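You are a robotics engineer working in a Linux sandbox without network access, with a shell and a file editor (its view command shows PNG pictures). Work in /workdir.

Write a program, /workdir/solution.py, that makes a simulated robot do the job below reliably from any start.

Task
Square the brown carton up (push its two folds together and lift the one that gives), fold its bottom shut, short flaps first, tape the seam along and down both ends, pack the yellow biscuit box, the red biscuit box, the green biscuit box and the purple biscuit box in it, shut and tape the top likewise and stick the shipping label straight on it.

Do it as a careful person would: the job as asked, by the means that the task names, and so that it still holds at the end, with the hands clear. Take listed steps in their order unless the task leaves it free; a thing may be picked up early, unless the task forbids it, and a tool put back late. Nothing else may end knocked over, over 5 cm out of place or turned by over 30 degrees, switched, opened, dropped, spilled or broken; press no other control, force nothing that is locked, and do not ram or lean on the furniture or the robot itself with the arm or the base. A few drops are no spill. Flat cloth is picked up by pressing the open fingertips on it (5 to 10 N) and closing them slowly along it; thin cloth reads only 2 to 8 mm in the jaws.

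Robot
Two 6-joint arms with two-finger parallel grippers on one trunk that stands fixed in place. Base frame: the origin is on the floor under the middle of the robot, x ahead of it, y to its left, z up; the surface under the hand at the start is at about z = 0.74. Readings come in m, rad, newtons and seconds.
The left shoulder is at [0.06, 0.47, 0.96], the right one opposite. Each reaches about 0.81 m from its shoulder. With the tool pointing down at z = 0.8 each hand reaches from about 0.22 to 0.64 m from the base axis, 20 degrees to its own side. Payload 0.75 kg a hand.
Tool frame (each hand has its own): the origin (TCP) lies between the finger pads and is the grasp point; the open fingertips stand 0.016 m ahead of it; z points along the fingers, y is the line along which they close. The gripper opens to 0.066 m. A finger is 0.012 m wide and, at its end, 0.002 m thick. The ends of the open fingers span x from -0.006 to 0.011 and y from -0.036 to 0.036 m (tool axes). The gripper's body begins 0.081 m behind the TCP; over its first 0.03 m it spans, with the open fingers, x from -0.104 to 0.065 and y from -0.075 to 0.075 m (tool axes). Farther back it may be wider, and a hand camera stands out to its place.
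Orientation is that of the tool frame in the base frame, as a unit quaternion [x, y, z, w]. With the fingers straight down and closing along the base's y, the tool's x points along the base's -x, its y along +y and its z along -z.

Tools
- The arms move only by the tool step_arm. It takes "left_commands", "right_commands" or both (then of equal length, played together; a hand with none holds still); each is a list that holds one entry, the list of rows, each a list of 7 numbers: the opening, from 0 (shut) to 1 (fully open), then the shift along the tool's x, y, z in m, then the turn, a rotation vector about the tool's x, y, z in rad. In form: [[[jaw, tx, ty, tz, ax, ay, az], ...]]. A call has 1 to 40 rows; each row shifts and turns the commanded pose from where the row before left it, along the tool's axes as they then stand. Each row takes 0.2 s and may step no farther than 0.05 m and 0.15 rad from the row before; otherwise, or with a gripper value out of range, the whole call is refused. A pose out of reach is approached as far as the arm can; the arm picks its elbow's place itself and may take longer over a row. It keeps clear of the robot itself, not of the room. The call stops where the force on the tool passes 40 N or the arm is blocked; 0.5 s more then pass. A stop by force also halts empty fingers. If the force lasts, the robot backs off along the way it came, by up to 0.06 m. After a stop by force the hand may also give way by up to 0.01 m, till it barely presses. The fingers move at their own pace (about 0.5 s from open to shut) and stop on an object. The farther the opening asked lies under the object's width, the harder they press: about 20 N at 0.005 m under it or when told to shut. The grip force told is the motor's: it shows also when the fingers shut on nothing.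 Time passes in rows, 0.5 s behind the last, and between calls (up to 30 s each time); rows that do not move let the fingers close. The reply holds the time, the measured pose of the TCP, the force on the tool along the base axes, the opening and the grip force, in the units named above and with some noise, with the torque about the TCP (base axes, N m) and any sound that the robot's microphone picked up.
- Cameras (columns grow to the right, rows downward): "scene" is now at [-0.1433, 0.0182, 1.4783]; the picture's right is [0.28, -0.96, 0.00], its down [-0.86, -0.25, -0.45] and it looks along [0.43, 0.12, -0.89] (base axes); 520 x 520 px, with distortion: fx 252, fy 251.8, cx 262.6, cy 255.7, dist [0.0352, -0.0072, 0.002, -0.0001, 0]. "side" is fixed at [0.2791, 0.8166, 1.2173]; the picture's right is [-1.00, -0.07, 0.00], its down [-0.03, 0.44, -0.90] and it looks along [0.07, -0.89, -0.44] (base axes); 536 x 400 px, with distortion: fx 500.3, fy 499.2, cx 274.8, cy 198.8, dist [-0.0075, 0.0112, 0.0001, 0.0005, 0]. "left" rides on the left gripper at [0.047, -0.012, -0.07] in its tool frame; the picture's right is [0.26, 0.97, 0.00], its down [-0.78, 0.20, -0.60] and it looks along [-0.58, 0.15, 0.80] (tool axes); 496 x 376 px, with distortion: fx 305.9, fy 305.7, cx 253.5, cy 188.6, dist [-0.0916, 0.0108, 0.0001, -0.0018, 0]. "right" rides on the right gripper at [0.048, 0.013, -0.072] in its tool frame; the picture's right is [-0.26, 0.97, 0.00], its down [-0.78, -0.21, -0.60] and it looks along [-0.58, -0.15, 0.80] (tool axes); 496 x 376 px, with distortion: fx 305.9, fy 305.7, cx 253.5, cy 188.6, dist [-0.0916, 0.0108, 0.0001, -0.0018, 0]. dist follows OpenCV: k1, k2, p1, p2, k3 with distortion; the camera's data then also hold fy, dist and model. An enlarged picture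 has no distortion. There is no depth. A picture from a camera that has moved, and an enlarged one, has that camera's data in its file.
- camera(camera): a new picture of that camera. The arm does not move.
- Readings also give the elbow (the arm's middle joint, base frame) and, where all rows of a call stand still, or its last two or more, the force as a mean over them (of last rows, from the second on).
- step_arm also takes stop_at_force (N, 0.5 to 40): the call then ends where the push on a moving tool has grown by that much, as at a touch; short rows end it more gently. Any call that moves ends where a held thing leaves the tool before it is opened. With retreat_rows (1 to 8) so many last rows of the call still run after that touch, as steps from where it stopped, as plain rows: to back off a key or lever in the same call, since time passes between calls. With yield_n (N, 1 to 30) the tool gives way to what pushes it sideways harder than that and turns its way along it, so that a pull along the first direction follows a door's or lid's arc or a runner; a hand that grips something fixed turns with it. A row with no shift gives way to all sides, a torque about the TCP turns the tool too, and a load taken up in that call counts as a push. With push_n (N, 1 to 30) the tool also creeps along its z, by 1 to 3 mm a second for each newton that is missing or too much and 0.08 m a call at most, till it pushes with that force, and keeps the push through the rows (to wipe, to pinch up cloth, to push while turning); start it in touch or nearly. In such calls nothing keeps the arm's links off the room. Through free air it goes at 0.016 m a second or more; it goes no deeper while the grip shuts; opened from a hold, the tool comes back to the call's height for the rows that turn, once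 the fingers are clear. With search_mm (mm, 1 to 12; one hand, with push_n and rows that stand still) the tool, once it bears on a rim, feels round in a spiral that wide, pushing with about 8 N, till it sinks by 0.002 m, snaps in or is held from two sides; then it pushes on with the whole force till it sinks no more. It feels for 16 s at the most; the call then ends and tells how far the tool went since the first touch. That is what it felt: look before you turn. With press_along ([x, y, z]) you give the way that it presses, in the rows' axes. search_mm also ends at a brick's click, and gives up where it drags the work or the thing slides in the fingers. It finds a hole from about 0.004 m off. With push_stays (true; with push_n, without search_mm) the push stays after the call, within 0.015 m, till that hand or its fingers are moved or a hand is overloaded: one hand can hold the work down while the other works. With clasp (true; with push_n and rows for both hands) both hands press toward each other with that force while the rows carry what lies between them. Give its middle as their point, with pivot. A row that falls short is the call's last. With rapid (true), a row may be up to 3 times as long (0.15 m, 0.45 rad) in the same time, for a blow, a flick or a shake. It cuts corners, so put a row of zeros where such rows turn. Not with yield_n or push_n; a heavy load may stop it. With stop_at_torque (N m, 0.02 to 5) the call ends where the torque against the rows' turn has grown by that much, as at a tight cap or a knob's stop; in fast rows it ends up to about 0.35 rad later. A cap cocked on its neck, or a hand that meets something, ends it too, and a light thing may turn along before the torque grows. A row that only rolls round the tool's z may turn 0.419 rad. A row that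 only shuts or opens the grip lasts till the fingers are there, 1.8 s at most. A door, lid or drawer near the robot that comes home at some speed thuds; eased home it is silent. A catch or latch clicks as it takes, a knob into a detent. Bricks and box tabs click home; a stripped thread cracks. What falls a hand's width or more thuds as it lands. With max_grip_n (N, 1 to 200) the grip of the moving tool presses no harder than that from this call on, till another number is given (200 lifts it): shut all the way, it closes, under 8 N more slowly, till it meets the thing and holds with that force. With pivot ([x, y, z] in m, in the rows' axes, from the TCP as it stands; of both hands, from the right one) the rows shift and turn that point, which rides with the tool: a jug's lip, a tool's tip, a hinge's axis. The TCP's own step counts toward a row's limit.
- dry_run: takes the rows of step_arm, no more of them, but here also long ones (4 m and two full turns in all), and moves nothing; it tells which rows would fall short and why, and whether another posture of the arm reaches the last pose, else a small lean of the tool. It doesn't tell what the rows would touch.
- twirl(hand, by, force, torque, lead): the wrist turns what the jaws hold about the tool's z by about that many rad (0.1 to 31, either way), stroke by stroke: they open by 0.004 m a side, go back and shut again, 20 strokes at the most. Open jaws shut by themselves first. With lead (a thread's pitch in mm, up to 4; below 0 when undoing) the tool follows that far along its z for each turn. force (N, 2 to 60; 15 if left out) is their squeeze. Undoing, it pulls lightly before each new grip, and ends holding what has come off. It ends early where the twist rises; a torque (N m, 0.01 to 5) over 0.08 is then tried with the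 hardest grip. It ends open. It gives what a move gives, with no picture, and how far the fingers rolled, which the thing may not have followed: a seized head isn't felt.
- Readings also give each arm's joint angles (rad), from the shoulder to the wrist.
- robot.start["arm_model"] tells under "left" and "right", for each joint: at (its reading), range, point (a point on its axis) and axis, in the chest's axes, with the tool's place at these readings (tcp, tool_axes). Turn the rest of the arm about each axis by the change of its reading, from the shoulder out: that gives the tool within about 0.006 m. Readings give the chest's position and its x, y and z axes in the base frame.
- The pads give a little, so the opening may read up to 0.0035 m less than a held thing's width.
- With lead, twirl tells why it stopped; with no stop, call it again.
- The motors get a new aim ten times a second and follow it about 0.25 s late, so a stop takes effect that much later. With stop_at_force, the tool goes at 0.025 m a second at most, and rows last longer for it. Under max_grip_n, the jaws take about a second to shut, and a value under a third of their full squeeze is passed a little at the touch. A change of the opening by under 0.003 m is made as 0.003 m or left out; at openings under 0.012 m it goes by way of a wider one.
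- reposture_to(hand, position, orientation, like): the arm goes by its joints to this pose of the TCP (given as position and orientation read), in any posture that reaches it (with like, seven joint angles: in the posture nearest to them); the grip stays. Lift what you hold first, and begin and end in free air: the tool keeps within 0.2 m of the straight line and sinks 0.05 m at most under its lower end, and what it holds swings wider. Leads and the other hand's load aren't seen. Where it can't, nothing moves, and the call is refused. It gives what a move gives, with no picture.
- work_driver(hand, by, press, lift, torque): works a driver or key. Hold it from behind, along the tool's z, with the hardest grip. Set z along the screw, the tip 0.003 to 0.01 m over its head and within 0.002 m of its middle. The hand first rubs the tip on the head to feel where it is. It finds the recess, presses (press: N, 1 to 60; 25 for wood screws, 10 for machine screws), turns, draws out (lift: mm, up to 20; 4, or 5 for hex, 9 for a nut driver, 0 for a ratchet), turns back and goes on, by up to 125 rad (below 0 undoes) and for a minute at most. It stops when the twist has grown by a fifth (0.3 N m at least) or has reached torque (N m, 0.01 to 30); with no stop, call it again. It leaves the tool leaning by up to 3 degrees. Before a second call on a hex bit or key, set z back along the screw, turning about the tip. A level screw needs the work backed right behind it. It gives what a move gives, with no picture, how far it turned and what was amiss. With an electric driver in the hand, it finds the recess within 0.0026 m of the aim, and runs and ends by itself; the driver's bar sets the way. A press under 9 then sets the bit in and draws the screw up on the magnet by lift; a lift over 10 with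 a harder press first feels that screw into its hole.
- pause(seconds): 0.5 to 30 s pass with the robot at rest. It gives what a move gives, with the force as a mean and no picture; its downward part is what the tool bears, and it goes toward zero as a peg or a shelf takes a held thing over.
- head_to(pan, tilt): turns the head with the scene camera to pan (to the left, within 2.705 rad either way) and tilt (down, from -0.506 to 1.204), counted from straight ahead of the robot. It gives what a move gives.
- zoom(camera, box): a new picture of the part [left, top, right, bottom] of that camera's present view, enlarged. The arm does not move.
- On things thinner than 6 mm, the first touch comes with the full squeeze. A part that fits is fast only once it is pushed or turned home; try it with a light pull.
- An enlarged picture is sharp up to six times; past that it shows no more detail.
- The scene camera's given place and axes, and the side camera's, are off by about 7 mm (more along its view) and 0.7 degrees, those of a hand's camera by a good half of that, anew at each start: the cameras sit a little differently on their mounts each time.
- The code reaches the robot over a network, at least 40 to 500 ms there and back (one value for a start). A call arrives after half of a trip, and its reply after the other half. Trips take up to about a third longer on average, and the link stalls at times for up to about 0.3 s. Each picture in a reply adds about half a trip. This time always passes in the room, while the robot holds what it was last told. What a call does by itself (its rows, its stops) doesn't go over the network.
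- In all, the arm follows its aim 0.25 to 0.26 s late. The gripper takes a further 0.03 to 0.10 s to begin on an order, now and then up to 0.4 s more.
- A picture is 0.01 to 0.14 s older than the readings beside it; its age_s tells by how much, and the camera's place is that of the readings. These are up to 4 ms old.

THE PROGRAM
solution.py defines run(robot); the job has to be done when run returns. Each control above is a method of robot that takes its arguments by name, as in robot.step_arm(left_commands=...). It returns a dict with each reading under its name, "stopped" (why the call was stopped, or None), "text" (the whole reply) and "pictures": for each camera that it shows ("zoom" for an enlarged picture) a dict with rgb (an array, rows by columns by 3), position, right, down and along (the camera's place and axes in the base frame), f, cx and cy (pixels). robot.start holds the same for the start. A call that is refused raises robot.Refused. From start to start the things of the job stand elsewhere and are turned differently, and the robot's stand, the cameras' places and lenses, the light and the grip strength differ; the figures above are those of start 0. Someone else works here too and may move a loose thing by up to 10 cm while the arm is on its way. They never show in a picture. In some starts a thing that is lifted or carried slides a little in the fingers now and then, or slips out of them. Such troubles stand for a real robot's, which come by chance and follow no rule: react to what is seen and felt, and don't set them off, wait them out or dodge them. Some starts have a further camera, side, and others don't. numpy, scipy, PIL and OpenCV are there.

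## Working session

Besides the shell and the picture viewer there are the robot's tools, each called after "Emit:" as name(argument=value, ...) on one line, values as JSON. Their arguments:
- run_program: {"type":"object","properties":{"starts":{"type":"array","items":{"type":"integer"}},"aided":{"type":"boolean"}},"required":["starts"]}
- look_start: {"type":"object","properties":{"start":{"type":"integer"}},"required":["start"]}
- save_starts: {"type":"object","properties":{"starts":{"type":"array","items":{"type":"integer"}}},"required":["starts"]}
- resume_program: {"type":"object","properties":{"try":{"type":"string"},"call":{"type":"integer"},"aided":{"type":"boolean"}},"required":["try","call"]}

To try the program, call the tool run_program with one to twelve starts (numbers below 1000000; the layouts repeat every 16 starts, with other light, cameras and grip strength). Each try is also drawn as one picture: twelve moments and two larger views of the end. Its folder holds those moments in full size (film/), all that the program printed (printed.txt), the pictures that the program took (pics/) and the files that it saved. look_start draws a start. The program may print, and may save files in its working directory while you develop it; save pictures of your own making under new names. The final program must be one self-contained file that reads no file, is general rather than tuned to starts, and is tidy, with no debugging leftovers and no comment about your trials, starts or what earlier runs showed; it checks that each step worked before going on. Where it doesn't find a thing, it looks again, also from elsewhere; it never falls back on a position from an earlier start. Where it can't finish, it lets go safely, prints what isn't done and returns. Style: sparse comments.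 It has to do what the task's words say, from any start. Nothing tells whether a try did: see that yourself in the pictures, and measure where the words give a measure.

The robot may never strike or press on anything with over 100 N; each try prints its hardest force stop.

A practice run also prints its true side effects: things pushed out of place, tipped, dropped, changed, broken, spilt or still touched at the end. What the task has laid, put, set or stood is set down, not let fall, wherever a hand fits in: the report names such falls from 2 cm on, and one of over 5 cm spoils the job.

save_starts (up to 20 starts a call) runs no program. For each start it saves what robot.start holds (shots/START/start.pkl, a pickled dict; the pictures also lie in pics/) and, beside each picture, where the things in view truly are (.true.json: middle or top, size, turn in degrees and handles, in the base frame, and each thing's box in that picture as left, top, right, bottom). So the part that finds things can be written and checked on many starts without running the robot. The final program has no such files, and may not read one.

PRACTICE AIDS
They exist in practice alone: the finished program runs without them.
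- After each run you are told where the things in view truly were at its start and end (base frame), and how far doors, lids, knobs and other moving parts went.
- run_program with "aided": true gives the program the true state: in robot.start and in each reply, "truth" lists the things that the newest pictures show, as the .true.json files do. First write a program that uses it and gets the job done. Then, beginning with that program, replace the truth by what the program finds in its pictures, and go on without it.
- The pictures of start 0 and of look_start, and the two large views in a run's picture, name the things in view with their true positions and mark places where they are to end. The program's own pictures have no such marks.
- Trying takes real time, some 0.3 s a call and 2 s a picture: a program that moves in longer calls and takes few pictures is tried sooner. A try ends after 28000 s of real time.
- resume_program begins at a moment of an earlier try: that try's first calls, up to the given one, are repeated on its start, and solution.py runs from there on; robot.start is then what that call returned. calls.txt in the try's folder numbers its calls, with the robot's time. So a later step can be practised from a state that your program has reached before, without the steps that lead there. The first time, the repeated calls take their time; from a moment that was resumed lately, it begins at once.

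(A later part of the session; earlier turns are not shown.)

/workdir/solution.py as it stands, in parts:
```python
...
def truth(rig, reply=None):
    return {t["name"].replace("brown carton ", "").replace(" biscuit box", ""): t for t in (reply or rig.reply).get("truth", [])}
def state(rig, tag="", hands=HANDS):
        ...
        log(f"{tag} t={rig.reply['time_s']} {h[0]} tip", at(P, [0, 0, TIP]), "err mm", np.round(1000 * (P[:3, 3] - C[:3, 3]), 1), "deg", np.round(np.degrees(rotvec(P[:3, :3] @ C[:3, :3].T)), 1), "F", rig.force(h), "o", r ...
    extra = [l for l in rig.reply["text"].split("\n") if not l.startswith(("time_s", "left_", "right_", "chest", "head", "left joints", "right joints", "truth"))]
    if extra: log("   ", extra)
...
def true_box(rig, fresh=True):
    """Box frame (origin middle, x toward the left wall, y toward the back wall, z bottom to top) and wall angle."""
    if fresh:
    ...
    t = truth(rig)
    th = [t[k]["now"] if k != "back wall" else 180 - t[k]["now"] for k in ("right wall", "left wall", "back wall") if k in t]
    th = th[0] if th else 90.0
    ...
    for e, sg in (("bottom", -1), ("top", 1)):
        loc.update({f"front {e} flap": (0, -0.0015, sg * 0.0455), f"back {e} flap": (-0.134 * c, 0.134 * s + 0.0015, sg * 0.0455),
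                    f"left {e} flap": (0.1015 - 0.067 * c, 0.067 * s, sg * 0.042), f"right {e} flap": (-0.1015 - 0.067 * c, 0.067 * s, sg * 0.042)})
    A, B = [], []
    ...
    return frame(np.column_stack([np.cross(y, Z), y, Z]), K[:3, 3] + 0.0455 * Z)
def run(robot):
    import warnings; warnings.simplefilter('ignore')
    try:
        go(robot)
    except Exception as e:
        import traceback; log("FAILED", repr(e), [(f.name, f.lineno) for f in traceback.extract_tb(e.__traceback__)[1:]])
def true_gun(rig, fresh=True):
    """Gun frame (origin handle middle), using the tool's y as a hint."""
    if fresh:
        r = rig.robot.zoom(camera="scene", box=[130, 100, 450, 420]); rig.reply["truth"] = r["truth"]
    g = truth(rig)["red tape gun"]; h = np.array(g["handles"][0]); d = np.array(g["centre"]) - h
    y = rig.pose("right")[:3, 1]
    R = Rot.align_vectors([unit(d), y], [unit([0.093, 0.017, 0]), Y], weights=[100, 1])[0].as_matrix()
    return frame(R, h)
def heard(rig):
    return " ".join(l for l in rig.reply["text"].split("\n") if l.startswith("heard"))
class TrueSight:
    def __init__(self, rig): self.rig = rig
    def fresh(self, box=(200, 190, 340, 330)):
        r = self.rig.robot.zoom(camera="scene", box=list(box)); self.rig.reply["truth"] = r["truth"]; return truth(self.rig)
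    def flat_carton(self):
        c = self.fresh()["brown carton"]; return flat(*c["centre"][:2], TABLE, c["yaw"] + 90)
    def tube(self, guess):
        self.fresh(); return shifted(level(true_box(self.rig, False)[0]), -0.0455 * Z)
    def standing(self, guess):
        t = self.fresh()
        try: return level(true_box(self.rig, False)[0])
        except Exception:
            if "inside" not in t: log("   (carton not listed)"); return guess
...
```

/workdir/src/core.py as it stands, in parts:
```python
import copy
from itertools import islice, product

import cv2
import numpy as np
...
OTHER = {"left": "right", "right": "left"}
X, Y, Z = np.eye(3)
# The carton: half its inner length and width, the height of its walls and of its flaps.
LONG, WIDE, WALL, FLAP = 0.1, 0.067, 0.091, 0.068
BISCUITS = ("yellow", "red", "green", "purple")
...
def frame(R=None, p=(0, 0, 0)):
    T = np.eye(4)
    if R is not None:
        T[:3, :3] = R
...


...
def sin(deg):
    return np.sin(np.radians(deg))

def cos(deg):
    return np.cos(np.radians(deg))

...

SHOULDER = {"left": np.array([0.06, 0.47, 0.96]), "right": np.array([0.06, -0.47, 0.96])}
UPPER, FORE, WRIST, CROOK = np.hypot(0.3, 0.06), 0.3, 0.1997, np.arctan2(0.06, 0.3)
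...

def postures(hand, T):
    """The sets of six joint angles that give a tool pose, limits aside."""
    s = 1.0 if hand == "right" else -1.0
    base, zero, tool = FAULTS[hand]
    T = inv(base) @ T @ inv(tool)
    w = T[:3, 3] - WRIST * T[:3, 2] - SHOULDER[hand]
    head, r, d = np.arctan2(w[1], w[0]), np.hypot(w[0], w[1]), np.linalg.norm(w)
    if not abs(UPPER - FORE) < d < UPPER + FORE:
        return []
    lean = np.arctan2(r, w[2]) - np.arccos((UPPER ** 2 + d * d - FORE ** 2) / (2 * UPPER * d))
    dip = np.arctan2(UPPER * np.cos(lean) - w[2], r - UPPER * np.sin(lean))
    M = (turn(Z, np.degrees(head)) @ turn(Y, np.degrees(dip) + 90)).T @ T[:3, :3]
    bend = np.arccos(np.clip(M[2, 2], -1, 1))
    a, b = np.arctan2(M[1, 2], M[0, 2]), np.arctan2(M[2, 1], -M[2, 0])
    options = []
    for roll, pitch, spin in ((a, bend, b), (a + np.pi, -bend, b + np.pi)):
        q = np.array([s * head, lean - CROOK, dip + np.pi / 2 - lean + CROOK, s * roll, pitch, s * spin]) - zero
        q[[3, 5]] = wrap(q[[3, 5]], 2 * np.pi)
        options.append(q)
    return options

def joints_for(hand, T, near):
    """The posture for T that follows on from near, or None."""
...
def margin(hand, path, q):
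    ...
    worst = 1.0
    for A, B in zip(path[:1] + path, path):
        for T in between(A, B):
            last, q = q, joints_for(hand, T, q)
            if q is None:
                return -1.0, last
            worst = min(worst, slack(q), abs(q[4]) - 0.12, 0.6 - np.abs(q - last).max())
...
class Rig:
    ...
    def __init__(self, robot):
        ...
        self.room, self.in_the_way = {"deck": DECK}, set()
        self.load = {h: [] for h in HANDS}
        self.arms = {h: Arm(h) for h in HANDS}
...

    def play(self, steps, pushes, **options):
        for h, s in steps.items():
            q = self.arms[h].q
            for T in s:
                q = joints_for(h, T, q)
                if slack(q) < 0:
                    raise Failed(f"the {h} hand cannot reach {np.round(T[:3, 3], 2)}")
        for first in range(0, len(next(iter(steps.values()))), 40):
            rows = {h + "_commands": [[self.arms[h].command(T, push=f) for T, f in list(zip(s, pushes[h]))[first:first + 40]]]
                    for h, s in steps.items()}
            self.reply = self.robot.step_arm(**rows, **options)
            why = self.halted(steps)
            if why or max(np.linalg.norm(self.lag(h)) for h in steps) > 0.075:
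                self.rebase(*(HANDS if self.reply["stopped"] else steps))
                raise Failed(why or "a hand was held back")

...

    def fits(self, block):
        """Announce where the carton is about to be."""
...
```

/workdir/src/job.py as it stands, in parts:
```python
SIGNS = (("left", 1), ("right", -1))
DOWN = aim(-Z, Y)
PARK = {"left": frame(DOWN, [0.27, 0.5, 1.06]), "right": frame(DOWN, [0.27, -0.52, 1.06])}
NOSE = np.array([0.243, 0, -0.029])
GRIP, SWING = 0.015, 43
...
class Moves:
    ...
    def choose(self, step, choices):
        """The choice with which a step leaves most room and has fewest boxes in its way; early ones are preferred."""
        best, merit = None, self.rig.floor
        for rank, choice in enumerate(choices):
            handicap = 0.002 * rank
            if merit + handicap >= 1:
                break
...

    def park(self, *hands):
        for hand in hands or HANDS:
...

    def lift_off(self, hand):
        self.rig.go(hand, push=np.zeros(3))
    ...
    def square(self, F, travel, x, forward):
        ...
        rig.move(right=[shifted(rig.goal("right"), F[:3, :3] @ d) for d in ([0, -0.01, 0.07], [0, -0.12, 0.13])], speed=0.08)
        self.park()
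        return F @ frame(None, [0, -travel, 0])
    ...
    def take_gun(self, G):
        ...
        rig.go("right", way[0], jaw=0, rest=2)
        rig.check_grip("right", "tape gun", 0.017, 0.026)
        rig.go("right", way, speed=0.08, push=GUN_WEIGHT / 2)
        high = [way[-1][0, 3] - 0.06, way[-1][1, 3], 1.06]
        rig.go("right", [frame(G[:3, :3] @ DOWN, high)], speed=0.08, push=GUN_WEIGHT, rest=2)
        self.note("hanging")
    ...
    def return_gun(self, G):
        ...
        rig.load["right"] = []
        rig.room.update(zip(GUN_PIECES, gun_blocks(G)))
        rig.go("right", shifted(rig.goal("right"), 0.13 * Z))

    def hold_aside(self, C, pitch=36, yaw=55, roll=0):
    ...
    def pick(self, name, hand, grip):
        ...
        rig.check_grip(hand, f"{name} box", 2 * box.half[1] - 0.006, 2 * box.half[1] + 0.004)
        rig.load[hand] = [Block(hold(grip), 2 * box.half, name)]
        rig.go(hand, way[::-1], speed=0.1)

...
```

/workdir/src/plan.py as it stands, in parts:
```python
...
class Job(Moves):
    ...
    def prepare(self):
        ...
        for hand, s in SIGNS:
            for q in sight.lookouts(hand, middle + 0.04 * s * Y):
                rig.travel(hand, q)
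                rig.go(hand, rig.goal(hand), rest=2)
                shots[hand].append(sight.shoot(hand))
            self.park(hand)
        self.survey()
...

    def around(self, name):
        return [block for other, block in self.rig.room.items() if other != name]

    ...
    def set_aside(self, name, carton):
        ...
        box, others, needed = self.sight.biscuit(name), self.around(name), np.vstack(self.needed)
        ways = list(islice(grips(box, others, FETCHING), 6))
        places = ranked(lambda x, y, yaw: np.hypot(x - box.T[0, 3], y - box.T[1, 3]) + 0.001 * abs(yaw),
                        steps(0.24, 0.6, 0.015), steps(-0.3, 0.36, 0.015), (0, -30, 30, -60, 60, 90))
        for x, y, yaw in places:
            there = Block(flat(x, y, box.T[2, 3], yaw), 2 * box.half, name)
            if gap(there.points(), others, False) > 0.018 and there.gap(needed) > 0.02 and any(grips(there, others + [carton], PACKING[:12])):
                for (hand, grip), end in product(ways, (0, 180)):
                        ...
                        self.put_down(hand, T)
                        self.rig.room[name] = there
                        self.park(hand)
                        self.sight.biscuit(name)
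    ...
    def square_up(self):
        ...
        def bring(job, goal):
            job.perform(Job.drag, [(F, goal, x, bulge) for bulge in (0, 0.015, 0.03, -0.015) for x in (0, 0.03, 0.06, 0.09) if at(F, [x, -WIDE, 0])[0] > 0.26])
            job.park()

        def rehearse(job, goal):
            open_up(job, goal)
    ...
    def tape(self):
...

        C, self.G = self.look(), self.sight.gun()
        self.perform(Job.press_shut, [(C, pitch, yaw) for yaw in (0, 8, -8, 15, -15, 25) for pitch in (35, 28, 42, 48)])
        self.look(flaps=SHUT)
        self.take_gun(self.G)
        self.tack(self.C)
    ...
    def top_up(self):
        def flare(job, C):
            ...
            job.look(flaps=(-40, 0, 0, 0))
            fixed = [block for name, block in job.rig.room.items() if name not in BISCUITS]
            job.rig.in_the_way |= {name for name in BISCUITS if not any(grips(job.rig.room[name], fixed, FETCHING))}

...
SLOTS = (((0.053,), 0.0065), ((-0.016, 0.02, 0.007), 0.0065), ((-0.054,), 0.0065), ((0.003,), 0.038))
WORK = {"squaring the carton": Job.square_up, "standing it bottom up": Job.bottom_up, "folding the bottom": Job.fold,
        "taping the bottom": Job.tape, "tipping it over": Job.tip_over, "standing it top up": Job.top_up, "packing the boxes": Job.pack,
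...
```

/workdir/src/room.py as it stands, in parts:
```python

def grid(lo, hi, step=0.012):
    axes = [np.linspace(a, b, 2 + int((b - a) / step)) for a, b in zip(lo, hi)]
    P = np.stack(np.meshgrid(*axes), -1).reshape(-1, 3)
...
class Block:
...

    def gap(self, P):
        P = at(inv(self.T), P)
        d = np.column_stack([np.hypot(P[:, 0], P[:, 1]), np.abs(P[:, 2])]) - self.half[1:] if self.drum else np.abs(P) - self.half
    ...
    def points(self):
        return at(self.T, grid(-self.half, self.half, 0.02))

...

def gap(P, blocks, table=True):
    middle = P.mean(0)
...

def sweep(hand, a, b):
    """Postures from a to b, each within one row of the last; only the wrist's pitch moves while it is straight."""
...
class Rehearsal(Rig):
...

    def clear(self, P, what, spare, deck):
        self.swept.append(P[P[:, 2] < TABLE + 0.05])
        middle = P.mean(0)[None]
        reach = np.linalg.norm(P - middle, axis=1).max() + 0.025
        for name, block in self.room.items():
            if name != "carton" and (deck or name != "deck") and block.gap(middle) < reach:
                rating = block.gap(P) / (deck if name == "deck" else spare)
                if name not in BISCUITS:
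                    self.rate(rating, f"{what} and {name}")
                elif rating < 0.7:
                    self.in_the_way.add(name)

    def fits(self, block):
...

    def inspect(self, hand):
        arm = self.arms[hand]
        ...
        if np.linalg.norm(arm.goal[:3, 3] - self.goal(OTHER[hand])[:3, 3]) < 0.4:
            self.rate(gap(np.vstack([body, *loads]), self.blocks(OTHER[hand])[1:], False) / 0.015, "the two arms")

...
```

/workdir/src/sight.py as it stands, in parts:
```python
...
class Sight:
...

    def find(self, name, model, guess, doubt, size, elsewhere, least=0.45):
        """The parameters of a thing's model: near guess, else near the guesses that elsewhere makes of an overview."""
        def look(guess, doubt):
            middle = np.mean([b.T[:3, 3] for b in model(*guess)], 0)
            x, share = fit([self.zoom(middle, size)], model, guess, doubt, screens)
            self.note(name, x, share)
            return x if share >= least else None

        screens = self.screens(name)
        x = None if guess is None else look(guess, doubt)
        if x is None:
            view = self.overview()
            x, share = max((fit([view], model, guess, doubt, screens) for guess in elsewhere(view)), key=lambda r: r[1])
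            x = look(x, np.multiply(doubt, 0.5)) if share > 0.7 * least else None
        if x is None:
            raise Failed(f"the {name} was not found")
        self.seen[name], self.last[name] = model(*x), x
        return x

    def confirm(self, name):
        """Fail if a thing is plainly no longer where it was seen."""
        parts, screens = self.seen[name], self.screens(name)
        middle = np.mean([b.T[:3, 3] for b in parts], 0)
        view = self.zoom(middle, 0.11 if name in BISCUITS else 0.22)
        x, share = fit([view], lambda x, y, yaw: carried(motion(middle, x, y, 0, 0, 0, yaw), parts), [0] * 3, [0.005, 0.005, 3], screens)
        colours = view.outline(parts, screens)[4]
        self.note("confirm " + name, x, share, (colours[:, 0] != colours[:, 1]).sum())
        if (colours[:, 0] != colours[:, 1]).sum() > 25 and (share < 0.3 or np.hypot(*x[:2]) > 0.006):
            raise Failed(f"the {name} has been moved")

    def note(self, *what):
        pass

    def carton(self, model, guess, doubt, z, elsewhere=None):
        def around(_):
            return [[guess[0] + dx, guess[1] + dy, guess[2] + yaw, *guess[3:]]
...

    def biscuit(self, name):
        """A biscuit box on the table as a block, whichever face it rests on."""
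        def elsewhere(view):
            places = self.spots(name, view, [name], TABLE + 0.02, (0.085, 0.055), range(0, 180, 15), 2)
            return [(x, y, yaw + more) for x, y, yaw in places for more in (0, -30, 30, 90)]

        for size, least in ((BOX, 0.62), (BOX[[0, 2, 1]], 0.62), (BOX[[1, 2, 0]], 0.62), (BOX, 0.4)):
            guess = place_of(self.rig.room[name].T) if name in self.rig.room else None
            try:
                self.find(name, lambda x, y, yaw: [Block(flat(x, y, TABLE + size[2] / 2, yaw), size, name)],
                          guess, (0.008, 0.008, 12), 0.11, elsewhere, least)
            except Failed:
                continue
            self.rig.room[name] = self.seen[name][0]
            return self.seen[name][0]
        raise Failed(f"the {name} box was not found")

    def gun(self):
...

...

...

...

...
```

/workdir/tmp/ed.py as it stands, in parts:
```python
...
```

```bash
cd /workdir && python3 - <<'E'
exec(open('/workdir/tmp/ed.py').read())
between('core','def postures(hand, T):','def joints_for','''def postures(hand, T):
    """The sets of six joint angles that give a tool pose, limits aside."""
    s = 1.0 if hand == "right" else -1.0
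    base, zero, tool = FAULTS[hand]
    T = inv(base) @ T @ inv(tool)
    x, y, z = (T[:3, 3] - WRIST * T[:3, 2] - SHOULDER[hand]).tolist()
    head, r, d = atan2(y, x), hypot(x, y), hypot(x, y, z)
    if not abs(UPPER - FORE) < d < UPPER + FORE:
        return []
    lean = atan2(r, z) - acos((UPPER ** 2 + d * d - FORE ** 2) / (2 * UPPER * d))
    down, out = UPPER * cos(degrees(lean)) - z, r - UPPER * sin(degrees(lean))
    axes = np.array([[-down * x, -down * y, -out * r], [-y * FORE, x * FORE, 0], [out * x, out * y, -down * r]]) / (r * FORE)
    M = (axes @ T[:3, :3]).tolist()
    bend, a, b = acos(max(-1, min(1, M[2][2]))), atan2(M[1][2], M[0][2]), atan2(M[2][1], -M[2][0])
    arm = s * head, lean - CROOK, atan2(down, out) + pi / 2 - lean + CROOK
    return list(wrap(np.array([(*arm, s * a, bend, s * b), (*arm, s * (a + pi), -bend, s * (b + pi))]) - zero, 2 * pi))


''')
sub('core','import islice, product\n','import islice, product\nfrom math import acos, atan2, degrees, dist, hypot, pi\n')
sub('core','import copy\n','import copy\nimport math\nfrom functools import cache\n')
sub('core','return np.sin(np.radians(deg))','return math.sin(math.radians(deg))')
sub('core','return np.cos(np.radians(deg))','return math.cos(math.radians(deg))')
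sub('core','''    T = np.eye(4)
''','''    T = IDENTITY.copy()
''')
sub('core','X, Y, Z = np.eye(3)\n','X, Y, Z = np.eye(3)\nIDENTITY = np.eye(4)\n')
sub('core','''    for A, B in zip(path[:1] + path, path):
        for T in between(A, B):
            last, q = q, joints_for(hand, T, q)
            if q is None:
''','''    for A, B in zip(path[:1] + path, path):
        for T in between(A, B, 0.03, 0.15):
            last, q = q, joints_for(hand, T, q)
            if q is None or worst < 0:
''')
sub('room','def grid(lo, hi, step=0.012):','@cache\ndef grid(lo, hi, step=0.012):')
sub('room','grid(-self.half, self.half, 0.02)','grid(tuple(-self.half), tuple(self.half), 0.02)')
between('room','    def clear(self, P, what','    def fits(self','''    def clear(self, P, what, spare, deck):
        self.swept.append(P[P[:, 2] < TABLE + 0.05])
        lo, hi = (P.min(0) - 0.02).tolist(), (P.max(0) + 0.02).tolist()
        for name, block in self.room.items():
            if name != "carton" and (deck or name != "deck") and block.meets(lo, hi):
                rating = block.gap(P) / (deck if name == "deck" else spare)
                if name not in BISCUITS:
                    self.rate(rating, f"{what} and {name}")
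                elif rating < 0.7:
                    self.in_the_way.add(name)

''')
sub('room','''    def gap(self, P):
''','''    @cached_property
    def bounds(self):
        reach = np.abs(self.T[:3, :3]) @ self.half
        return (self.T[:3, 3] - reach).tolist(), (self.T[:3, 3] + reach).tolist()

    def meets(self, lo, hi):
        return all(a < d and c < b for a, b, c, d in zip(lo, hi, *self.bounds))

    def gap(self, P):
''')
sub('core','import cache\n','import cache, cached_property\n')
sub('core','degrees, dist, hypot','degrees, hypot')
between('room','def gap(P, blocks','def sweep','''def gap(P, blocks, table=True, most=0.045):
    lo, hi = (P.min(0) - most).tolist(), (P.max(0) + most).tolist()
    return min([most] + [lo[2] + most - TABLE] * table + [b.gap(P) for b in blocks if b.meets(lo, hi)])


''')
sub('room','self.blocks(OTHER[hand])[1:], False) / 0.015','self.blocks(OTHER[hand])[1:], False, 0.012) / 0.01')
between('room','    def play(self','    def inspect','''    def play(self, steps, pushes, **options):
        rows = list(zip(*steps.values()))
        for poses in rows:
            for hand, T in zip(steps, poses):
                arm = self.arms[hand]
                change = np.abs(T - arm.goal)
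                if max(change[:, 3].max() / 0.01, change.max() / 0.08) > (1e-4 if poses is rows[-1] else 1):
                    q = joints_for(hand, T, arm.q)
                    if slack(q) < 0 or np.abs(q - arm.q).max() > 0.7:
                        raise Failed(f"the {hand} hand cannot reach {np.round(T[:3, 3], 2)}")
                    self.rate(min(slack(q) / 0.05, (abs(q[4]) - 0.08) / 0.08), f"{hand} joints")
                    arm.goal, arm.q = T, q
                    self.inspect(hand)

''')
sub('job','''        best, merit = None, self.rig.floor
        for rank, choice in enumerate(choices):
            handicap = 0.002 * rank
''','''        best, merit, handicap = None, self.rig.floor, 0.0
        for choice in choices:
            handicap += 0.004 * (merit > 0.2)
''')
sub('plan','''> 0.018 and there.gap(needed) > 0.02 and any(grips(there, others + [carton], PACKING[:12]))''','''> 0.01 and there.gap(needed) > 0.012 and any(grips(there, fixed + [carton], PACKING[:24]))''')
sub('plan','''        ways = list(islice(grips(box, others, FETCHING), 6))
''','''        ways, fixed = list(islice(grips(box, others, FETCHING), 6)), self.around(*BISCUITS)
''')
sub('plan','steps(0.24, 0.6, 0.015), steps(-0.3, 0.36, 0.015)','steps(0.24, 0.6, 0.01), steps(-0.3, 0.36, 0.01)')
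sub('plan','''    def around(self, name):
        return [block for other, block in self.rig.room.items() if other != name]''','''    def around(self, *but):
        return [block for name, block in self.rig.room.items() if name not in but]''')
sub('plan','''            fixed = [block for name, block in job.rig.room.items() if name not in BISCUITS]
''','')
sub('plan','job.rig.room[name], fixed, FETCHING','job.rig.room[name], job.around(*BISCUITS), FETCHING')
E
grep -n "sin(\|cos(" src/eye.py | head; python3 - <<'E'
exec(open('/workdir/tmp/ld.py').read())
rng=np.random.default_rng(0); e=0
for h in HANDS:
  for _ in range(200):
    q=rng.uniform(LIMITS[:,0],LIMITS[:,1]); q[0]*=0.4; T=pose_for(h,q)
    for p in postures(h,T): e=max(e,np.abs(pose_for(h,p)-T).max())
print(e)
E
./O 0 1 11 15 7 6
```

```text
152:    across = WIDE * np.array([-cos(angle), sin(angle), 0])
3.064215547965432e-14
== 0 aside purple aside red square_up 0.68 L/feeder 287s | bottom_up 0.88 L/deck 1s | fold 1 10s | tape 0.80 Rload/deck 1s | tip_over 0.06 L/label 17s | top_up 0.78 L/deck 1s | pack 0.97 Lload/feeder 0s | fold -0.05 L/feeder 30s | tape 0.80 Rload/deck 1s | stick_label 1.00 L/feeder 1s | 
== 1 aside green square_up 0.47 carton/roll 85s | bottom_up 0.51 R/deck 1s | fold 1 1s | tape 1 0s | tip_over 1 5s | top_up 0.78 L/deck 1s | pack 1 0s | fold 0.44 L/label 16s | tape 1 0s | stick_label 1 0s | 
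== 11 aside purple aside yellow square_up 0.90 Rjoints 114s | bottom_up 1 1s | fold 1 9s | tape 0.16 Rload/deck 0s | tip_over 1 1s | top_up 1 0s | pack 0.55 R/feeder 0s | fold 1 8s | tape 0.16 Rload/deck 0s | stick_label 1 0s | 
== 15 aside purple aside yellow square_up 1 52s | bottom_up 1 0s | fold 1 1s | tape 1 0s | tip_over 1 5s | top_up 1 0s | pack 1 0s | fold 1 2s | tape 1 0s | stick_label 1 0s | 
== 7 square_up 1 4s | bottom_up 1 0s | fold 1 1s | tape 1 0s | tip_over 1 0s | top_up 1 0s | pack 1 0s | fold 1 1s | tape 1 0s | stick_label 1 0s | 
== 6 square_up 0.25 L/deck 42s | bottom_up 0.33 L/deck 0s | fold 1 1s | tape 1 0s | tip_over -0.36 L/feeder 8s | top_up 0.78 L/deck 1s | pack 1 0s | fold -0.02 L/feeder 20s | tape 1 0s | stick_label 0.69 L/feeder 0s | 
```

```bash
cd /workdir && python3 - <<'E'
exec(open('/workdir/tmp/ed.py').read())
# parking belongs to the rig
sub('job','''DOWN = aim(-Z, Y)
PARK = {"left": frame(DOWN, [0.27, 0.5, 1.06]), "right": frame(DOWN, [0.27, -0.52, 1.06])}
''','')
sub('core','''SHOULDER = {''','''DOWN = aim(-Z, Y)
PARK = {"left": frame(DOWN, [0.27, 0.5, 1.06]), "right": frame(DOWN, [0.27, -0.52, 1.06])}
SHOULDER = {''')
between('job','    def park(self','    def lift_off','')
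sub('core','''    def fits(self, block):''','''    def parked(self, hand):
        return np.allclose(self.goal(hand), PARK[hand], atol=0.05)

    def park(self, *hands):
        for hand in hands or HANDS:
            if not self.parked(hand):
                self.enter(hand, PARK[hand])

    def fits(self, block):''')
for f in ('job','plan'):
    s=open(f'src/{f}.py').read().replace('self.park(','self.rig.park(').replace('job.park(','job.rig.park('); open(f'src/{f}.py','w').write(s)
between('sight','    def find(self, name','    def confirm','''    def find(self, name, model, guess, doubt, size, elsewhere, least=0.45):
        """The parameters of a thing's model: near guess, else near the guesses that elsewhere makes of other views."""
        def middle(x):
            return np.mean([b.T[:3, 3] for b in model(*x)], 0)

        def search(view, guesses):
            return max((fit([view], model, x, doubt, screens) for x in guesses), key=lambda r: r[1])

        def sightings():
            if known:
                yield search(self.zoom(middle(guess), size), known)
            view = self.overview()
            x, _ = search(view, elsewhere(view))
            yield search(self.zoom(middle(x), size), [x])
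            for view in self.peer(middle(guess) if known else np.array([0.42, 0, TABLE])):
                yield search(view, known + elsewhere(view))

        screens, known = self.screens(name), [] if guess is None else [guess]
        for x, share in sightings():
            self.note(name, x, share)
            if share >= least:
                self.seen[name], self.last[name] = model(*x), x
                return x
        raise Failed(f"the {name} was not found")

    def peer(self, P):
        """Views of P through the cameras of the idle hands."""
        for hand in sorted(self.mount, key=lambda h: np.linalg.norm(P - SHOULDER[h])):
            if self.rig.parked(hand) and not self.rig.load[hand]:
                for q in self.lookouts(hand, P, 1, 0.75):
                    shot = self.shoot(hand, q)
                    self.rig.park(hand)
                    yield self.hand_view(hand, shot)

''')
between('sight','    def shoot(self','    def hand_view','''    def shoot(self, hand, q):
        self.rig.travel(hand, q)
        self.rig.go(hand, self.rig.goal(hand), rest=2)
        return self.rig.joints(hand), self.robot.camera(camera=hand)["pictures"][hand]

''')
sub('sight','def lookouts(self, hand, target, count=12):','def lookouts(self, hand, target, count=12, steep=0.4):')
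sub('sight','(R @ ray)[2] < -0.4','(R @ ray)[2] < -steep')
between('sight','    def biscuit(self','    def gun(self','''    def biscuit(self, name):
        """A biscuit box on the table as a block, whichever face it rests on."""
        def model(x, y, yaw, face):
            size = BOX[[[0, 1, 2], [0, 2, 1], [1, 2, 0]][round(face)]]
            return [Block(flat(x, y, TABLE + size[2] / 2, yaw), size, name)]

        def elsewhere(view):
            places = self.spots(name, view, [name], TABLE + 0.02, (0.085, 0.055), range(0, 180, 15), 2)
            return [(x, y, yaw + more, face) for x, y, yaw in places for more in (0, -30, 30, 90) for face in range(3)]

        self.find(name, model, self.last.get(name), (0.008, 0.008, 12, 0.001), 0.11, elsewhere, 0.56)
        self.rig.room[name] = self.seen[name][0]
        return self.seen[name][0]

''')
sub('plan','''            for q in sight.lookouts(hand, middle + 0.04 * s * Y):
                rig.travel(hand, q)
                rig.go(hand, rig.goal(hand), rest=2)
                shots[hand].append(sight.shoot(hand))
''','''            shots[hand] = [sight.shoot(hand, q) for q in sight.lookouts(hand, middle + 0.04 * s * Y)]
''')
sub('plan','{h: [] for h in HANDS}','{}')
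sub('plan','''                        self.rig.room[name] = there
''','''                        self.sight.last[name][:3] = x, y, yaw
''')
sub('plan','''                        self.rig.park(hand)
                        self.sight.biscuit(name)''','''                        self.rig.park(hand)
                        self.sight.biscuit(name)''')
sub('sight','self.rig, self.seen, self.last = rig, dict(sight.seen), dict(sight.last)','self.rig, self.seen, self.last = rig, dict(sight.seen), copy.deepcopy(sight.last)')
sub('job','''        rig.check_grip("right", "tape gun", 0.017, 0.026)
''','''        rig.check_grip("right", "tape gun", 0.017, 0.026)
        rig.load["right"] = gun_blocks(inv(way[0]) @ G)[:1]
        del self.sight.seen["gun"]
''')
sub('job','''        rig.room.update(zip(GUN_PIECES, gun_blocks(G)))
''','''        rig.room.update(zip(GUN_PIECES, gun_blocks(G)))
        self.sight.seen["gun"] = gun_parts(G)
''')
sub('job','''        rig.load[hand] = [Block(hold(grip), 2 * box.half, name)]
''','''        rig.load[hand], self.taken_at = [Block(hold(grip), 2 * box.half, name)], box.T @ inv(hold(grip))
''')
sub('plan','''        C, self.G = self.look(), self.sight.gun()
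''','''        C, G = self.look(), self.sight.gun()
        self.G = self.G if np.linalg.norm(at(G, ROLL) - at(self.G, ROLL)) < 0.04 else G
''')
sub('plan','self.take_gun(self.G)','self.take_gun(G)')
sub('plan','''    def around(self''','''    def watch(self):
        """Look for the boxes again that are no longer where they were."""
        for name in BISCUITS:
            try:
                self.sight.confirm(name)
            except (Failed, KeyError):
                self.sight.biscuit(name)

    def recover(self):
        """After a mishap: stop pushing, put down what is still held and take the hands away."""
        rig = self.rig
        with suppress(Failed):
            rig.move(push=dict.fromkeys(HANDS, 0 * Z), rest=2)
        for hand in HANDS:
            if rig.opening(hand) < 0.012 or rig.arms[hand].jaw > 0:
                rig.load[hand] = []
        for hand in sorted(HANDS, key=lambda h: bool(rig.load[h])):
            with suppress(Failed):
                if not rig.load[hand]:
                    rig.go(hand, jaw=max(0.4, rig.arms[hand].jaw), rest=2)
                    rig.go(hand, shifted(rig.goal(hand), 0.02 * Z - 0.05 * rig.goal(hand)[:3, 2]), speed=0.08)
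                else:
                    rig.go(hand, shifted(rig.goal(hand), 0.05 * Z), speed=0.08)
            with suppress(Failed):
                if rig.load[hand] and rig.load[hand][0].colour:
                    self.put_down(hand, self.taken_at)
                elif rig.load[hand]:
                    self.put_gun_back()
                rig.park(hand)

    def around(self''')
sub('core','from functools','from contextlib import suppress\nfrom functools')
sub('plan','''WORK = {"squaring''','''WORK = {"finding the things": Job.prepare, "squaring''')
open('src/plan.py','a').write('''

def run(robot):
    rig = Rig(robot)
    carry_out(Job(rig, Sight(rig)), 0)


def carry_out(job, first):
    names, work = list(WORK), list(WORK.values())
    packing = work.index(Job.pack)
    for n in range(first, len(work)):
        for attempt in range(4):
            job.note("step", n, attempt)
            try:
                if 0 < n < packing:
                    job.watch()
                    job.make_room(*work[n:packing if n == 1 else n + 1])
                work[n](job)
                break
            except (Failed, job.rig.robot.Refused) as trouble:
                why = str(trouble)
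                job.note("trouble", trouble)
                job.recover()
        else:
            print(f"Stopped because {why}. Not done: {', '.join(names[n:])}.")
            return
    print("Done.")
''')
s=open('tmp/off.py').read()
s=s.replace("work=list(WORK.items());","work=list(WORK.items())[1:];").replace("'feeder':place_of(rig.room['label'].T)}","'feeder':place_of(rig.room['label'].T),**{n:np.array([*place_of(rig.room[n].T),0]) for n in BISCUITS}}").replace("j.C=L['flat'];","j.C=L['flat']; j.G=L['gun'];").replace("class S: seen={n:[rig.room[n]] for n in BISCUITS};","class S: seen={'gun':[],**{n:[rig.room[n]] for n in BISCUITS}};")
open('tmp/off.py','w').write(s)
E
cp src/dev.py tmp/dev_v1.py
cat > src/dev.py <<'E'


import json, pickle, os, sys, types, traceback, time
np.set_printoptions(precision=4, suppress=True, linewidth=220)
_LOG = open("log.txt", "w")
TRUTH, CALLS, OPT = {}, [0], {"watch": False}
def log(*a):
    print(*a, file=_LOG, flush=True)
def fmt(c):
    if isinstance(c, np.ndarray) and c.shape == (4, 4): return '(%.3f %.3f %.0f)' % tuple(place_of(c))
    if isinstance(c, (tuple, list, np.ndarray)): return '[' + ' '.join(map(fmt, c)) + ']'
    return '%.3g' % c if isinstance(c, (float, np.floating)) else str(c)
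def mm(v): return '[' + ' '.join('%.0f' % (1000 * x) for x in v) + ']'
class Counter:
    def __init__(self, robot):
        self._r, self.start, self.Refused = robot, robot.start, robot.Refused
    def __getattr__(self, k):
        f = getattr(self._r, k)
        def call(**kw):
            CALLS[0] += 1
            r = f(**kw)
            if k in ("zoom", "camera") and "truth" in r:
                TRUTH.clear(); TRUTH.update({t["name"].replace("brown carton ", "").replace(" biscuit box", ""): t for t in r["truth"]})
            hs = " ".join(l for l in r["text"].split("\n") if l.startswith("heard"))
            if r.get("stopped"): log(f"!! {CALLS[0]} {k}", r["stopped"][:100], hs)
            elif hs: log(f"   {CALLS[0]}", hs[:100])
            if k == "step_arm":
                extra = [l for l in r["text"].split("\n") if l.strip() and not l.startswith(("time_s", "left_", "right_", "chest", "head", "left joints", "right joints", "truth", "heard", "stop"))]
                if extra: log(f"?? {CALLS[0]}", str(extra)[:250])
            return r
        return call
def true_box():
    t = TRUTH
    th = [t[k]["now"] if k != "back wall" else 180 - t[k]["now"] for k in ("right wall", "left wall", "back wall") if k in t]
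    th = th[0] if th else 90.0
    c, s = cos(th), sin(th)
    o = np.array([-0.067 * c, 0.067 * s, 0])
    loc = {"left wall": (0.1 - 0.134 * c, 0.134 * s, 0), "right wall": (-0.1, 0, 0), "back wall": (-0.1 - 0.134 * c, 0.134 * s, 0)}
    for e, sg in (("bottom", -1), ("top", 1)):
        loc.update({f"front {e} flap": (0, -0.0015, sg * 0.0455), f"back {e} flap": (-0.134 * c, 0.134 * s + 0.0015, sg * 0.0455),
                    f"left {e} flap": (0.1015 - 0.067 * c, 0.067 * s, sg * 0.042), f"right {e} flap": (-0.1015 - 0.067 * c, 0.067 * s, sg * 0.042)})
    A, B = [], []
    for k, p in loc.items():
        if k in t: A.append(np.array(p) - o); B.append(t[k]["pivot"])
        if k in t and k.endswith("wall"): A.append(np.array(p) - o - 0.06 * Z); B.append(t[k]["pivot"] + 0.06 * np.array(t[k]["axis"]))
    if "brown carton" in t: A.append(np.array([0, -0.0015, 0]) - o); B.append(t["brown carton"]["centre"])
    A, B = np.array(A), np.array(B); assert len(A) >= 3
    R = Rot.align_vectors(B - B.mean(0), A - A.mean(0))[0].as_matrix()
    return frame(R, B.mean(0) - R @ A.mean(0)), th
def true_carton():
    try: K, th = true_box()
    except Exception: return "?"
    p = at(K, [0.067 * cos(th), -0.067 * sin(th), 0]) if abs(K[2, 2]) < 0.5 else K[:3, 3]
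    fl = " ".join(f"{k[0]}{k.split()[1][0]}{v['now']:.0f}" for k, v in sorted(TRUTH.items(), key=lambda kv: kv[0].split()[1:] + [kv[0]]) if k.endswith("flap") and abs(v["now"]) > 3)
    fl = fl.replace("bb90 ", "").replace("fb90 ", "").replace("lb90 ", "").replace("rb90", "")
    tilt = min(np.degrees(np.arccos(min(1, abs(K[2, k])))) for k in (1, 2))
    return f"{p[0]:.3f} {p[1]:.3f} {wrap(yaw_of(K) - 90, 180):.0f} th{th:.0f}" + (f" tilt{tilt:.0f} z{K[2, 3]:.3f}" if tilt > 2 else "") + " " + fl
def true_gun(rig):
    g = TRUTH["red tape gun"]; h = np.array(g["handles"][0]); d = np.array(g["centre"]) - h
    return frame(Rot.align_vectors([unit(d), rig.pose("right")[:3, 1]], [unit([0.093, 0.017, 0]), Y], weights=[100, 1])[0].as_matrix(), h)
_fit, LAST = fit, []
def fit(views, model, guess, doubt, screens=()):
    x, share = _fit(views, model, guess, doubt, screens); LAST.append((views[0], model(*x), screens, share)); del LAST[:-40]
    return x, share
def overlay(name, v, parts, screens):
    im = np.clip(v.rgb * 130, 0, 255).astype(np.uint8).copy()
    for u, w in v.outline(parts, screens)[2]: cv2.circle(im, (int(round(u)), int(round(w))), 1, (0, 255, 255), -1)
    cv2.imwrite(f"v{CALLS[0]:04d}_{name.replace(' ', '_')}.jpg", im[..., ::-1])
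def sight_note(self, name, *w):
    if name in HANDS: return log("  align", name, *map(fmt, w))
    x, share, t = w[0], w[1], ""
    for v, parts, screens, s in LAST[::-1]:
        if s == share: overlay(name, v, parts, screens); break
    if name.startswith("confirm"):
        if share > 0.45 and np.hypot(*x[:2]) < 0.004: return
    elif name == "carton": t = true_carton()
    elif name in TRUTH:
        b = TRUTH[name]; e = x[:2] - b["centre"][:2]; a = wrap(x[2] - b["yaw"], 180); t = f"err {mm(e)} {a:.0f}"
        if np.linalg.norm(e) < 0.003 and abs(a) < 4 and share > 0.6: return
    elif name == "gun" and "red tape gun" in TRUTH:
        g = TRUTH["red tape gun"]; t = f"err {mm(x[:2] - at(flat(*g['handles'][0], g['yaw']), ROLL)[:2])} {x[2] - g['yaw']:.0f}"
    elif name in ("feeder", "label") and "shipping label" in TRUTH:
        b = TRUTH["shipping label"]; t = f"true {b['centre']} {b['yaw']} {b['tilt']}"
    elif name == "held":
        if "red tape gun" not in TRUTH: return
        G = true_gun(self.rig); E = LAST[-1][1][3].T[:3, 3]; H = inv(self.rig.pose("right")) @ G
        return log(f"  {CALLS[0]} held {share:.2f} err", mm(E - at(G, ROLLER)), "psi", round(np.degrees(np.arctan2(H[0, 0], H[2, 0]))))
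    log(f"  {CALLS[0]} see {name}", fmt(x), f"{share:.2f}", *w[2:], t)
Sight.note = sight_note
def job_note(self, tag, *w):
    rig = self.rig
    if isinstance(rig, Rehearsal): return
    if tag == "step":
        log(f"## step {w[0]} {list(WORK)[w[0]]} try {w[1]} call {CALLS[0]} t={rig.reply['time_s']:.0f} real={time.time() - T0:.0f}")
        if not w[1]: checkpoint(self, w[0])
        if w[0] >= OPT.get("stop", 99) or w[1] >= OPT.get("tries", 9): raise SystemError("stop")
    elif tag == "trouble":
        log("!! TROUBLE", CALLS[0], str(w[0])[:110], [f.name for f in traceback.extract_tb(w[0].__traceback__)[1:] if f.name not in ("play", "move", "go", "both", "perform")])
        peek(self, "trouble")
    elif w or tag.startswith("rated"):
        if not tag.endswith("1.00") or "rehearse" in tag: log("  " + tag, *map(fmt, w))
    else:
        out = [f"  {CALLS[0]} {tag}: lag"] + [mm(rig.lag(h)) for h in HANDS] + ["o", *[round(1000 * rig.opening(h), 1) for h in HANDS]]
        if OPT["watch"]:
            peek(self, tag); out += [true_carton()]
            if "red tape gun" in TRUTH and TRUTH["red tape gun"]["centre"][2] > 0.78:
                D = inv(self.C) @ true_gun(rig); out += ["roller", mm(at(D, ROLLER)), "lean", round(np.degrees(np.arctan2(-D[1, 0], -D[2, 0])))]
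            log(*out)
Moves.note = job_note
def peek(job, tag, size=0.26):
    if "scene" not in job.sight.grey: return
    v = job.sight.zoom(np.array([0.36, -0.04, 0.86]), size)
    cv2.imwrite(f"v{CALLS[0]:04d}_{''.join(c for c in tag if c.isalpha())[:10]}.jpg", np.clip(v.rgb * 130, 0, 255).astype(np.uint8)[..., ::-1])
def as_module():
    m = types.ModuleType(Rig.__module__); m.__dict__.update(globals()); sys.modules[Rig.__module__] = m
def checkpoint(job, n):
    robot = job.rig.robot; job.rig.robot = job.sight.robot = None
    pickle.dump((CALLS[0], n, job, dict(FAULTS)), open(f"cp{n}.pkl", "wb")); job.rig.robot = job.sight.robot = robot
T0 = time.time()
def run(robot):
    import warnings; warnings.simplefilter('ignore')
    as_module(); OPT.update(OPTIONS); robot = Counter(robot)
    try:
        if OPT.get("cp"):
            CALLS[0], n, job, faults = pickle.load(open("/workdir/runs/" + OPT["cp"], "rb")); FAULTS.update(faults); job.rig.robot = job.sight.robot = robot
        else:
            rig = Rig(robot); job, n = Job(rig, Sight(rig)), 0
        OPT.get("main", carry_out)(job, n)
        peek(job, "end", 0.15); log("## end", CALLS[0], true_carton(), f"real={time.time() - T0:.0f}")
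    except Exception as e:
        log("!! CRASH", repr(e), [(f.name, f.lineno) for f in traceback.extract_tb(e.__traceback__)[1:]])
E
cat > B <<'E'
#!/bin/bash
# ./B 'dict(...)' : build the practice program with these options; src/exp.py is appended if EXP=1
cd /workdir; cat src/core.py src/room.py src/eye.py src/sight.py src/job.py src/plan.py src/dev.py $([ -n "$EXP" ] && echo src/exp.py) > solution.py
echo "OPTIONS = dict($1)" >> solution.py; python3 -m pyflakes solution.py 2>/dev/null | grep -v "imported but\|redefinition"; python3 -c "import ast;ast.parse(open('solution.py').read())"
E
sed -i "s/+open('\/workdir\/src\/dev.py').read().replace('open(\"log.txt\", \"w\")','sys.stdout')//" tmp/ld.py; head -3 tmp/ld.py | cut -c1-250; ./O 7 && ./B 'watch=True, tries=2'
```

```text
import pickle,sys,types
src=''.join(open(f'/workdir/src/{n}.py').read() for n in ('core','room','eye','sight','job','plan') if __import__('os').path.exists(f'/workdir/src/{n}.py'))
m=types.ModuleType('<run_path>'); m.sys=sys; exec(src,m.__dict__); sys.modules['<run_path>']=m
== 7 square_up 1 5s | bottom_up 1 0s | fold 1 1s | tape 1 0s | tip_over 1 0s | top_up 1 0s | pack 1 0s | fold 1 0s | tape 1 0s | stick_label 1 0s | 
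```

Emit:
run_program(starts=[7], aided=true)

```text
start 7: the program ran to its end; ended at 808 s after 400 calls; force stops 1, the hardest at 43 N; side effects: none; picture: runs/082_start7/film.png
truly, at the start (base frame, m): brown carton middle [0.325, -0.01, 0.742], turned -97.0 degrees; yellow biscuit box middle [0.514, 0.019, 0.756], turned 14.0 degrees; brown carton inside top [0.286, -0.005, 0.811], turned -97.0 degrees; red biscuit box middle [0.551, -0.077, 0.756], turned 19.0 degrees; green biscuit box middle [0.513, -0.158, 0.756], turned 5.0 degrees; purple biscuit box middle [0.552, -0.249, 0.756], turned -69.0 degrees; shipping label middle [0.49, 0.141, 0.815], turned -67.0 degrees; brown carton left wall middle [0.329, 0.022, 0.748], turned to 2.0 degrees (shut 90.0, open 0.0); brown carton left bottom flap middle [0.253, 0.031, 0.748], turned to 0.0 degrees (shut 90.0, open 0.0); brown carton left top flap middle [0.404, 0.013, 0.748], turned to 0.0 degrees (shut 90.0, open 0.0); brown carton front bottom flap middle [0.245, -0.001, 0.742], turned to 0.0 degrees (shut 90.0, open 0.0); brown carton front top flap middle [0.404, -0.02, 0.742], turned to 0.0 degrees (shut 90.0, open 0.0); label feeder middle [0.525, 0.156, 0.777], turned -67.0 degrees; cashew cookie middle [0.341, 0.287, 0.759], turned 4.0 degrees; chocolate tart middle [0.283, 0.287, 0.759], turned -90.0 degrees; cashew cookie middle [0.399, 0.287, 0.759], turned 51.0 degrees
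truly, at the end (base frame, m): brown carton middle [0.255, -0.058, 0.854], turned -67.0 degrees; yellow biscuit box middle [0.514, 0.019, 0.756], turned 14.0 degrees; brown carton inside top [0.319, -0.031, 0.894], turned -67.0 degrees; red biscuit box middle [0.551, -0.077, 0.756], turned 19.0 degrees; green biscuit box middle [0.513, -0.158, 0.756], turned 5.0 degrees; purple biscuit box middle [0.552, -0.249, 0.756], turned -69.0 degrees; shipping label middle [0.49, 0.141, 0.815], turned -67.0 degrees; tiffin handle middle [0.32, 0.545, 0.769], turned -90.0 degrees; black thumb nut middle [0.25, 0.513, 0.749], turned -90.0 degrees; cashew cookie middle [0.283, 0.403, 0.759], turned -90.0 degrees; baked pineapple tart middle [0.341, 0.403, 0.759], turned 51.0 degrees; baked pineapple tart middle [0.283, 0.345, 0.759], turned 4.0 degrees; red tape gun middle [0.391, -0.385, 0.769], turned -6.0 degrees; chocolate tart middle [0.399, 0.403, 0.759], turned 4.0 degrees; chocolate tart middle [0.341, 0.345, 0.759], turned -43.0 degrees; tiffin carrier base middle [0.44, 0.55, 0.803], turned -90.0 degrees
truly, parts that move: brown carton left wall turns from 90 (shut) to 0 (open) degrees: 2 at the start, 2 to 135 on the way, 89.8 at the end; brown carton left bottom flap turns from 90 (shut) to 0 (open) degrees: 0 at the start, -1.1 to 142 on the way, 90 at the end; brown carton left top flap turns from 90 (shut) to 0 (open) degrees: 0 at the start, -0.2 to 0 on the way, -0.2 at the end; brown carton front bottom flap turns from 90 (shut) to 0 (open) degrees: 0 at the start, -5.7 to 90.6 on the way, 90.3 at the end; brown carton front top flap turns from 90 (shut) to 0 (open) degrees: 0 at the start, -0.9 to 1.9 on the way, -0.1 at the end; brown carton back top flap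 turns from 90 (shut) to 0 (open) degrees: 0 at the start, 0 to 1.7 on the way, 0.2 at the end; brown carton back wall turns from 90 (shut) to 0 (open) degrees: 178 at the start, 45 to 178 on the way, 90.2 at the end; brown carton back bottom flap turns from 90 (shut) to 0 (open) degrees: 0 at the start, -0.2 to 90.6 on the way, 90.3 at the end
```

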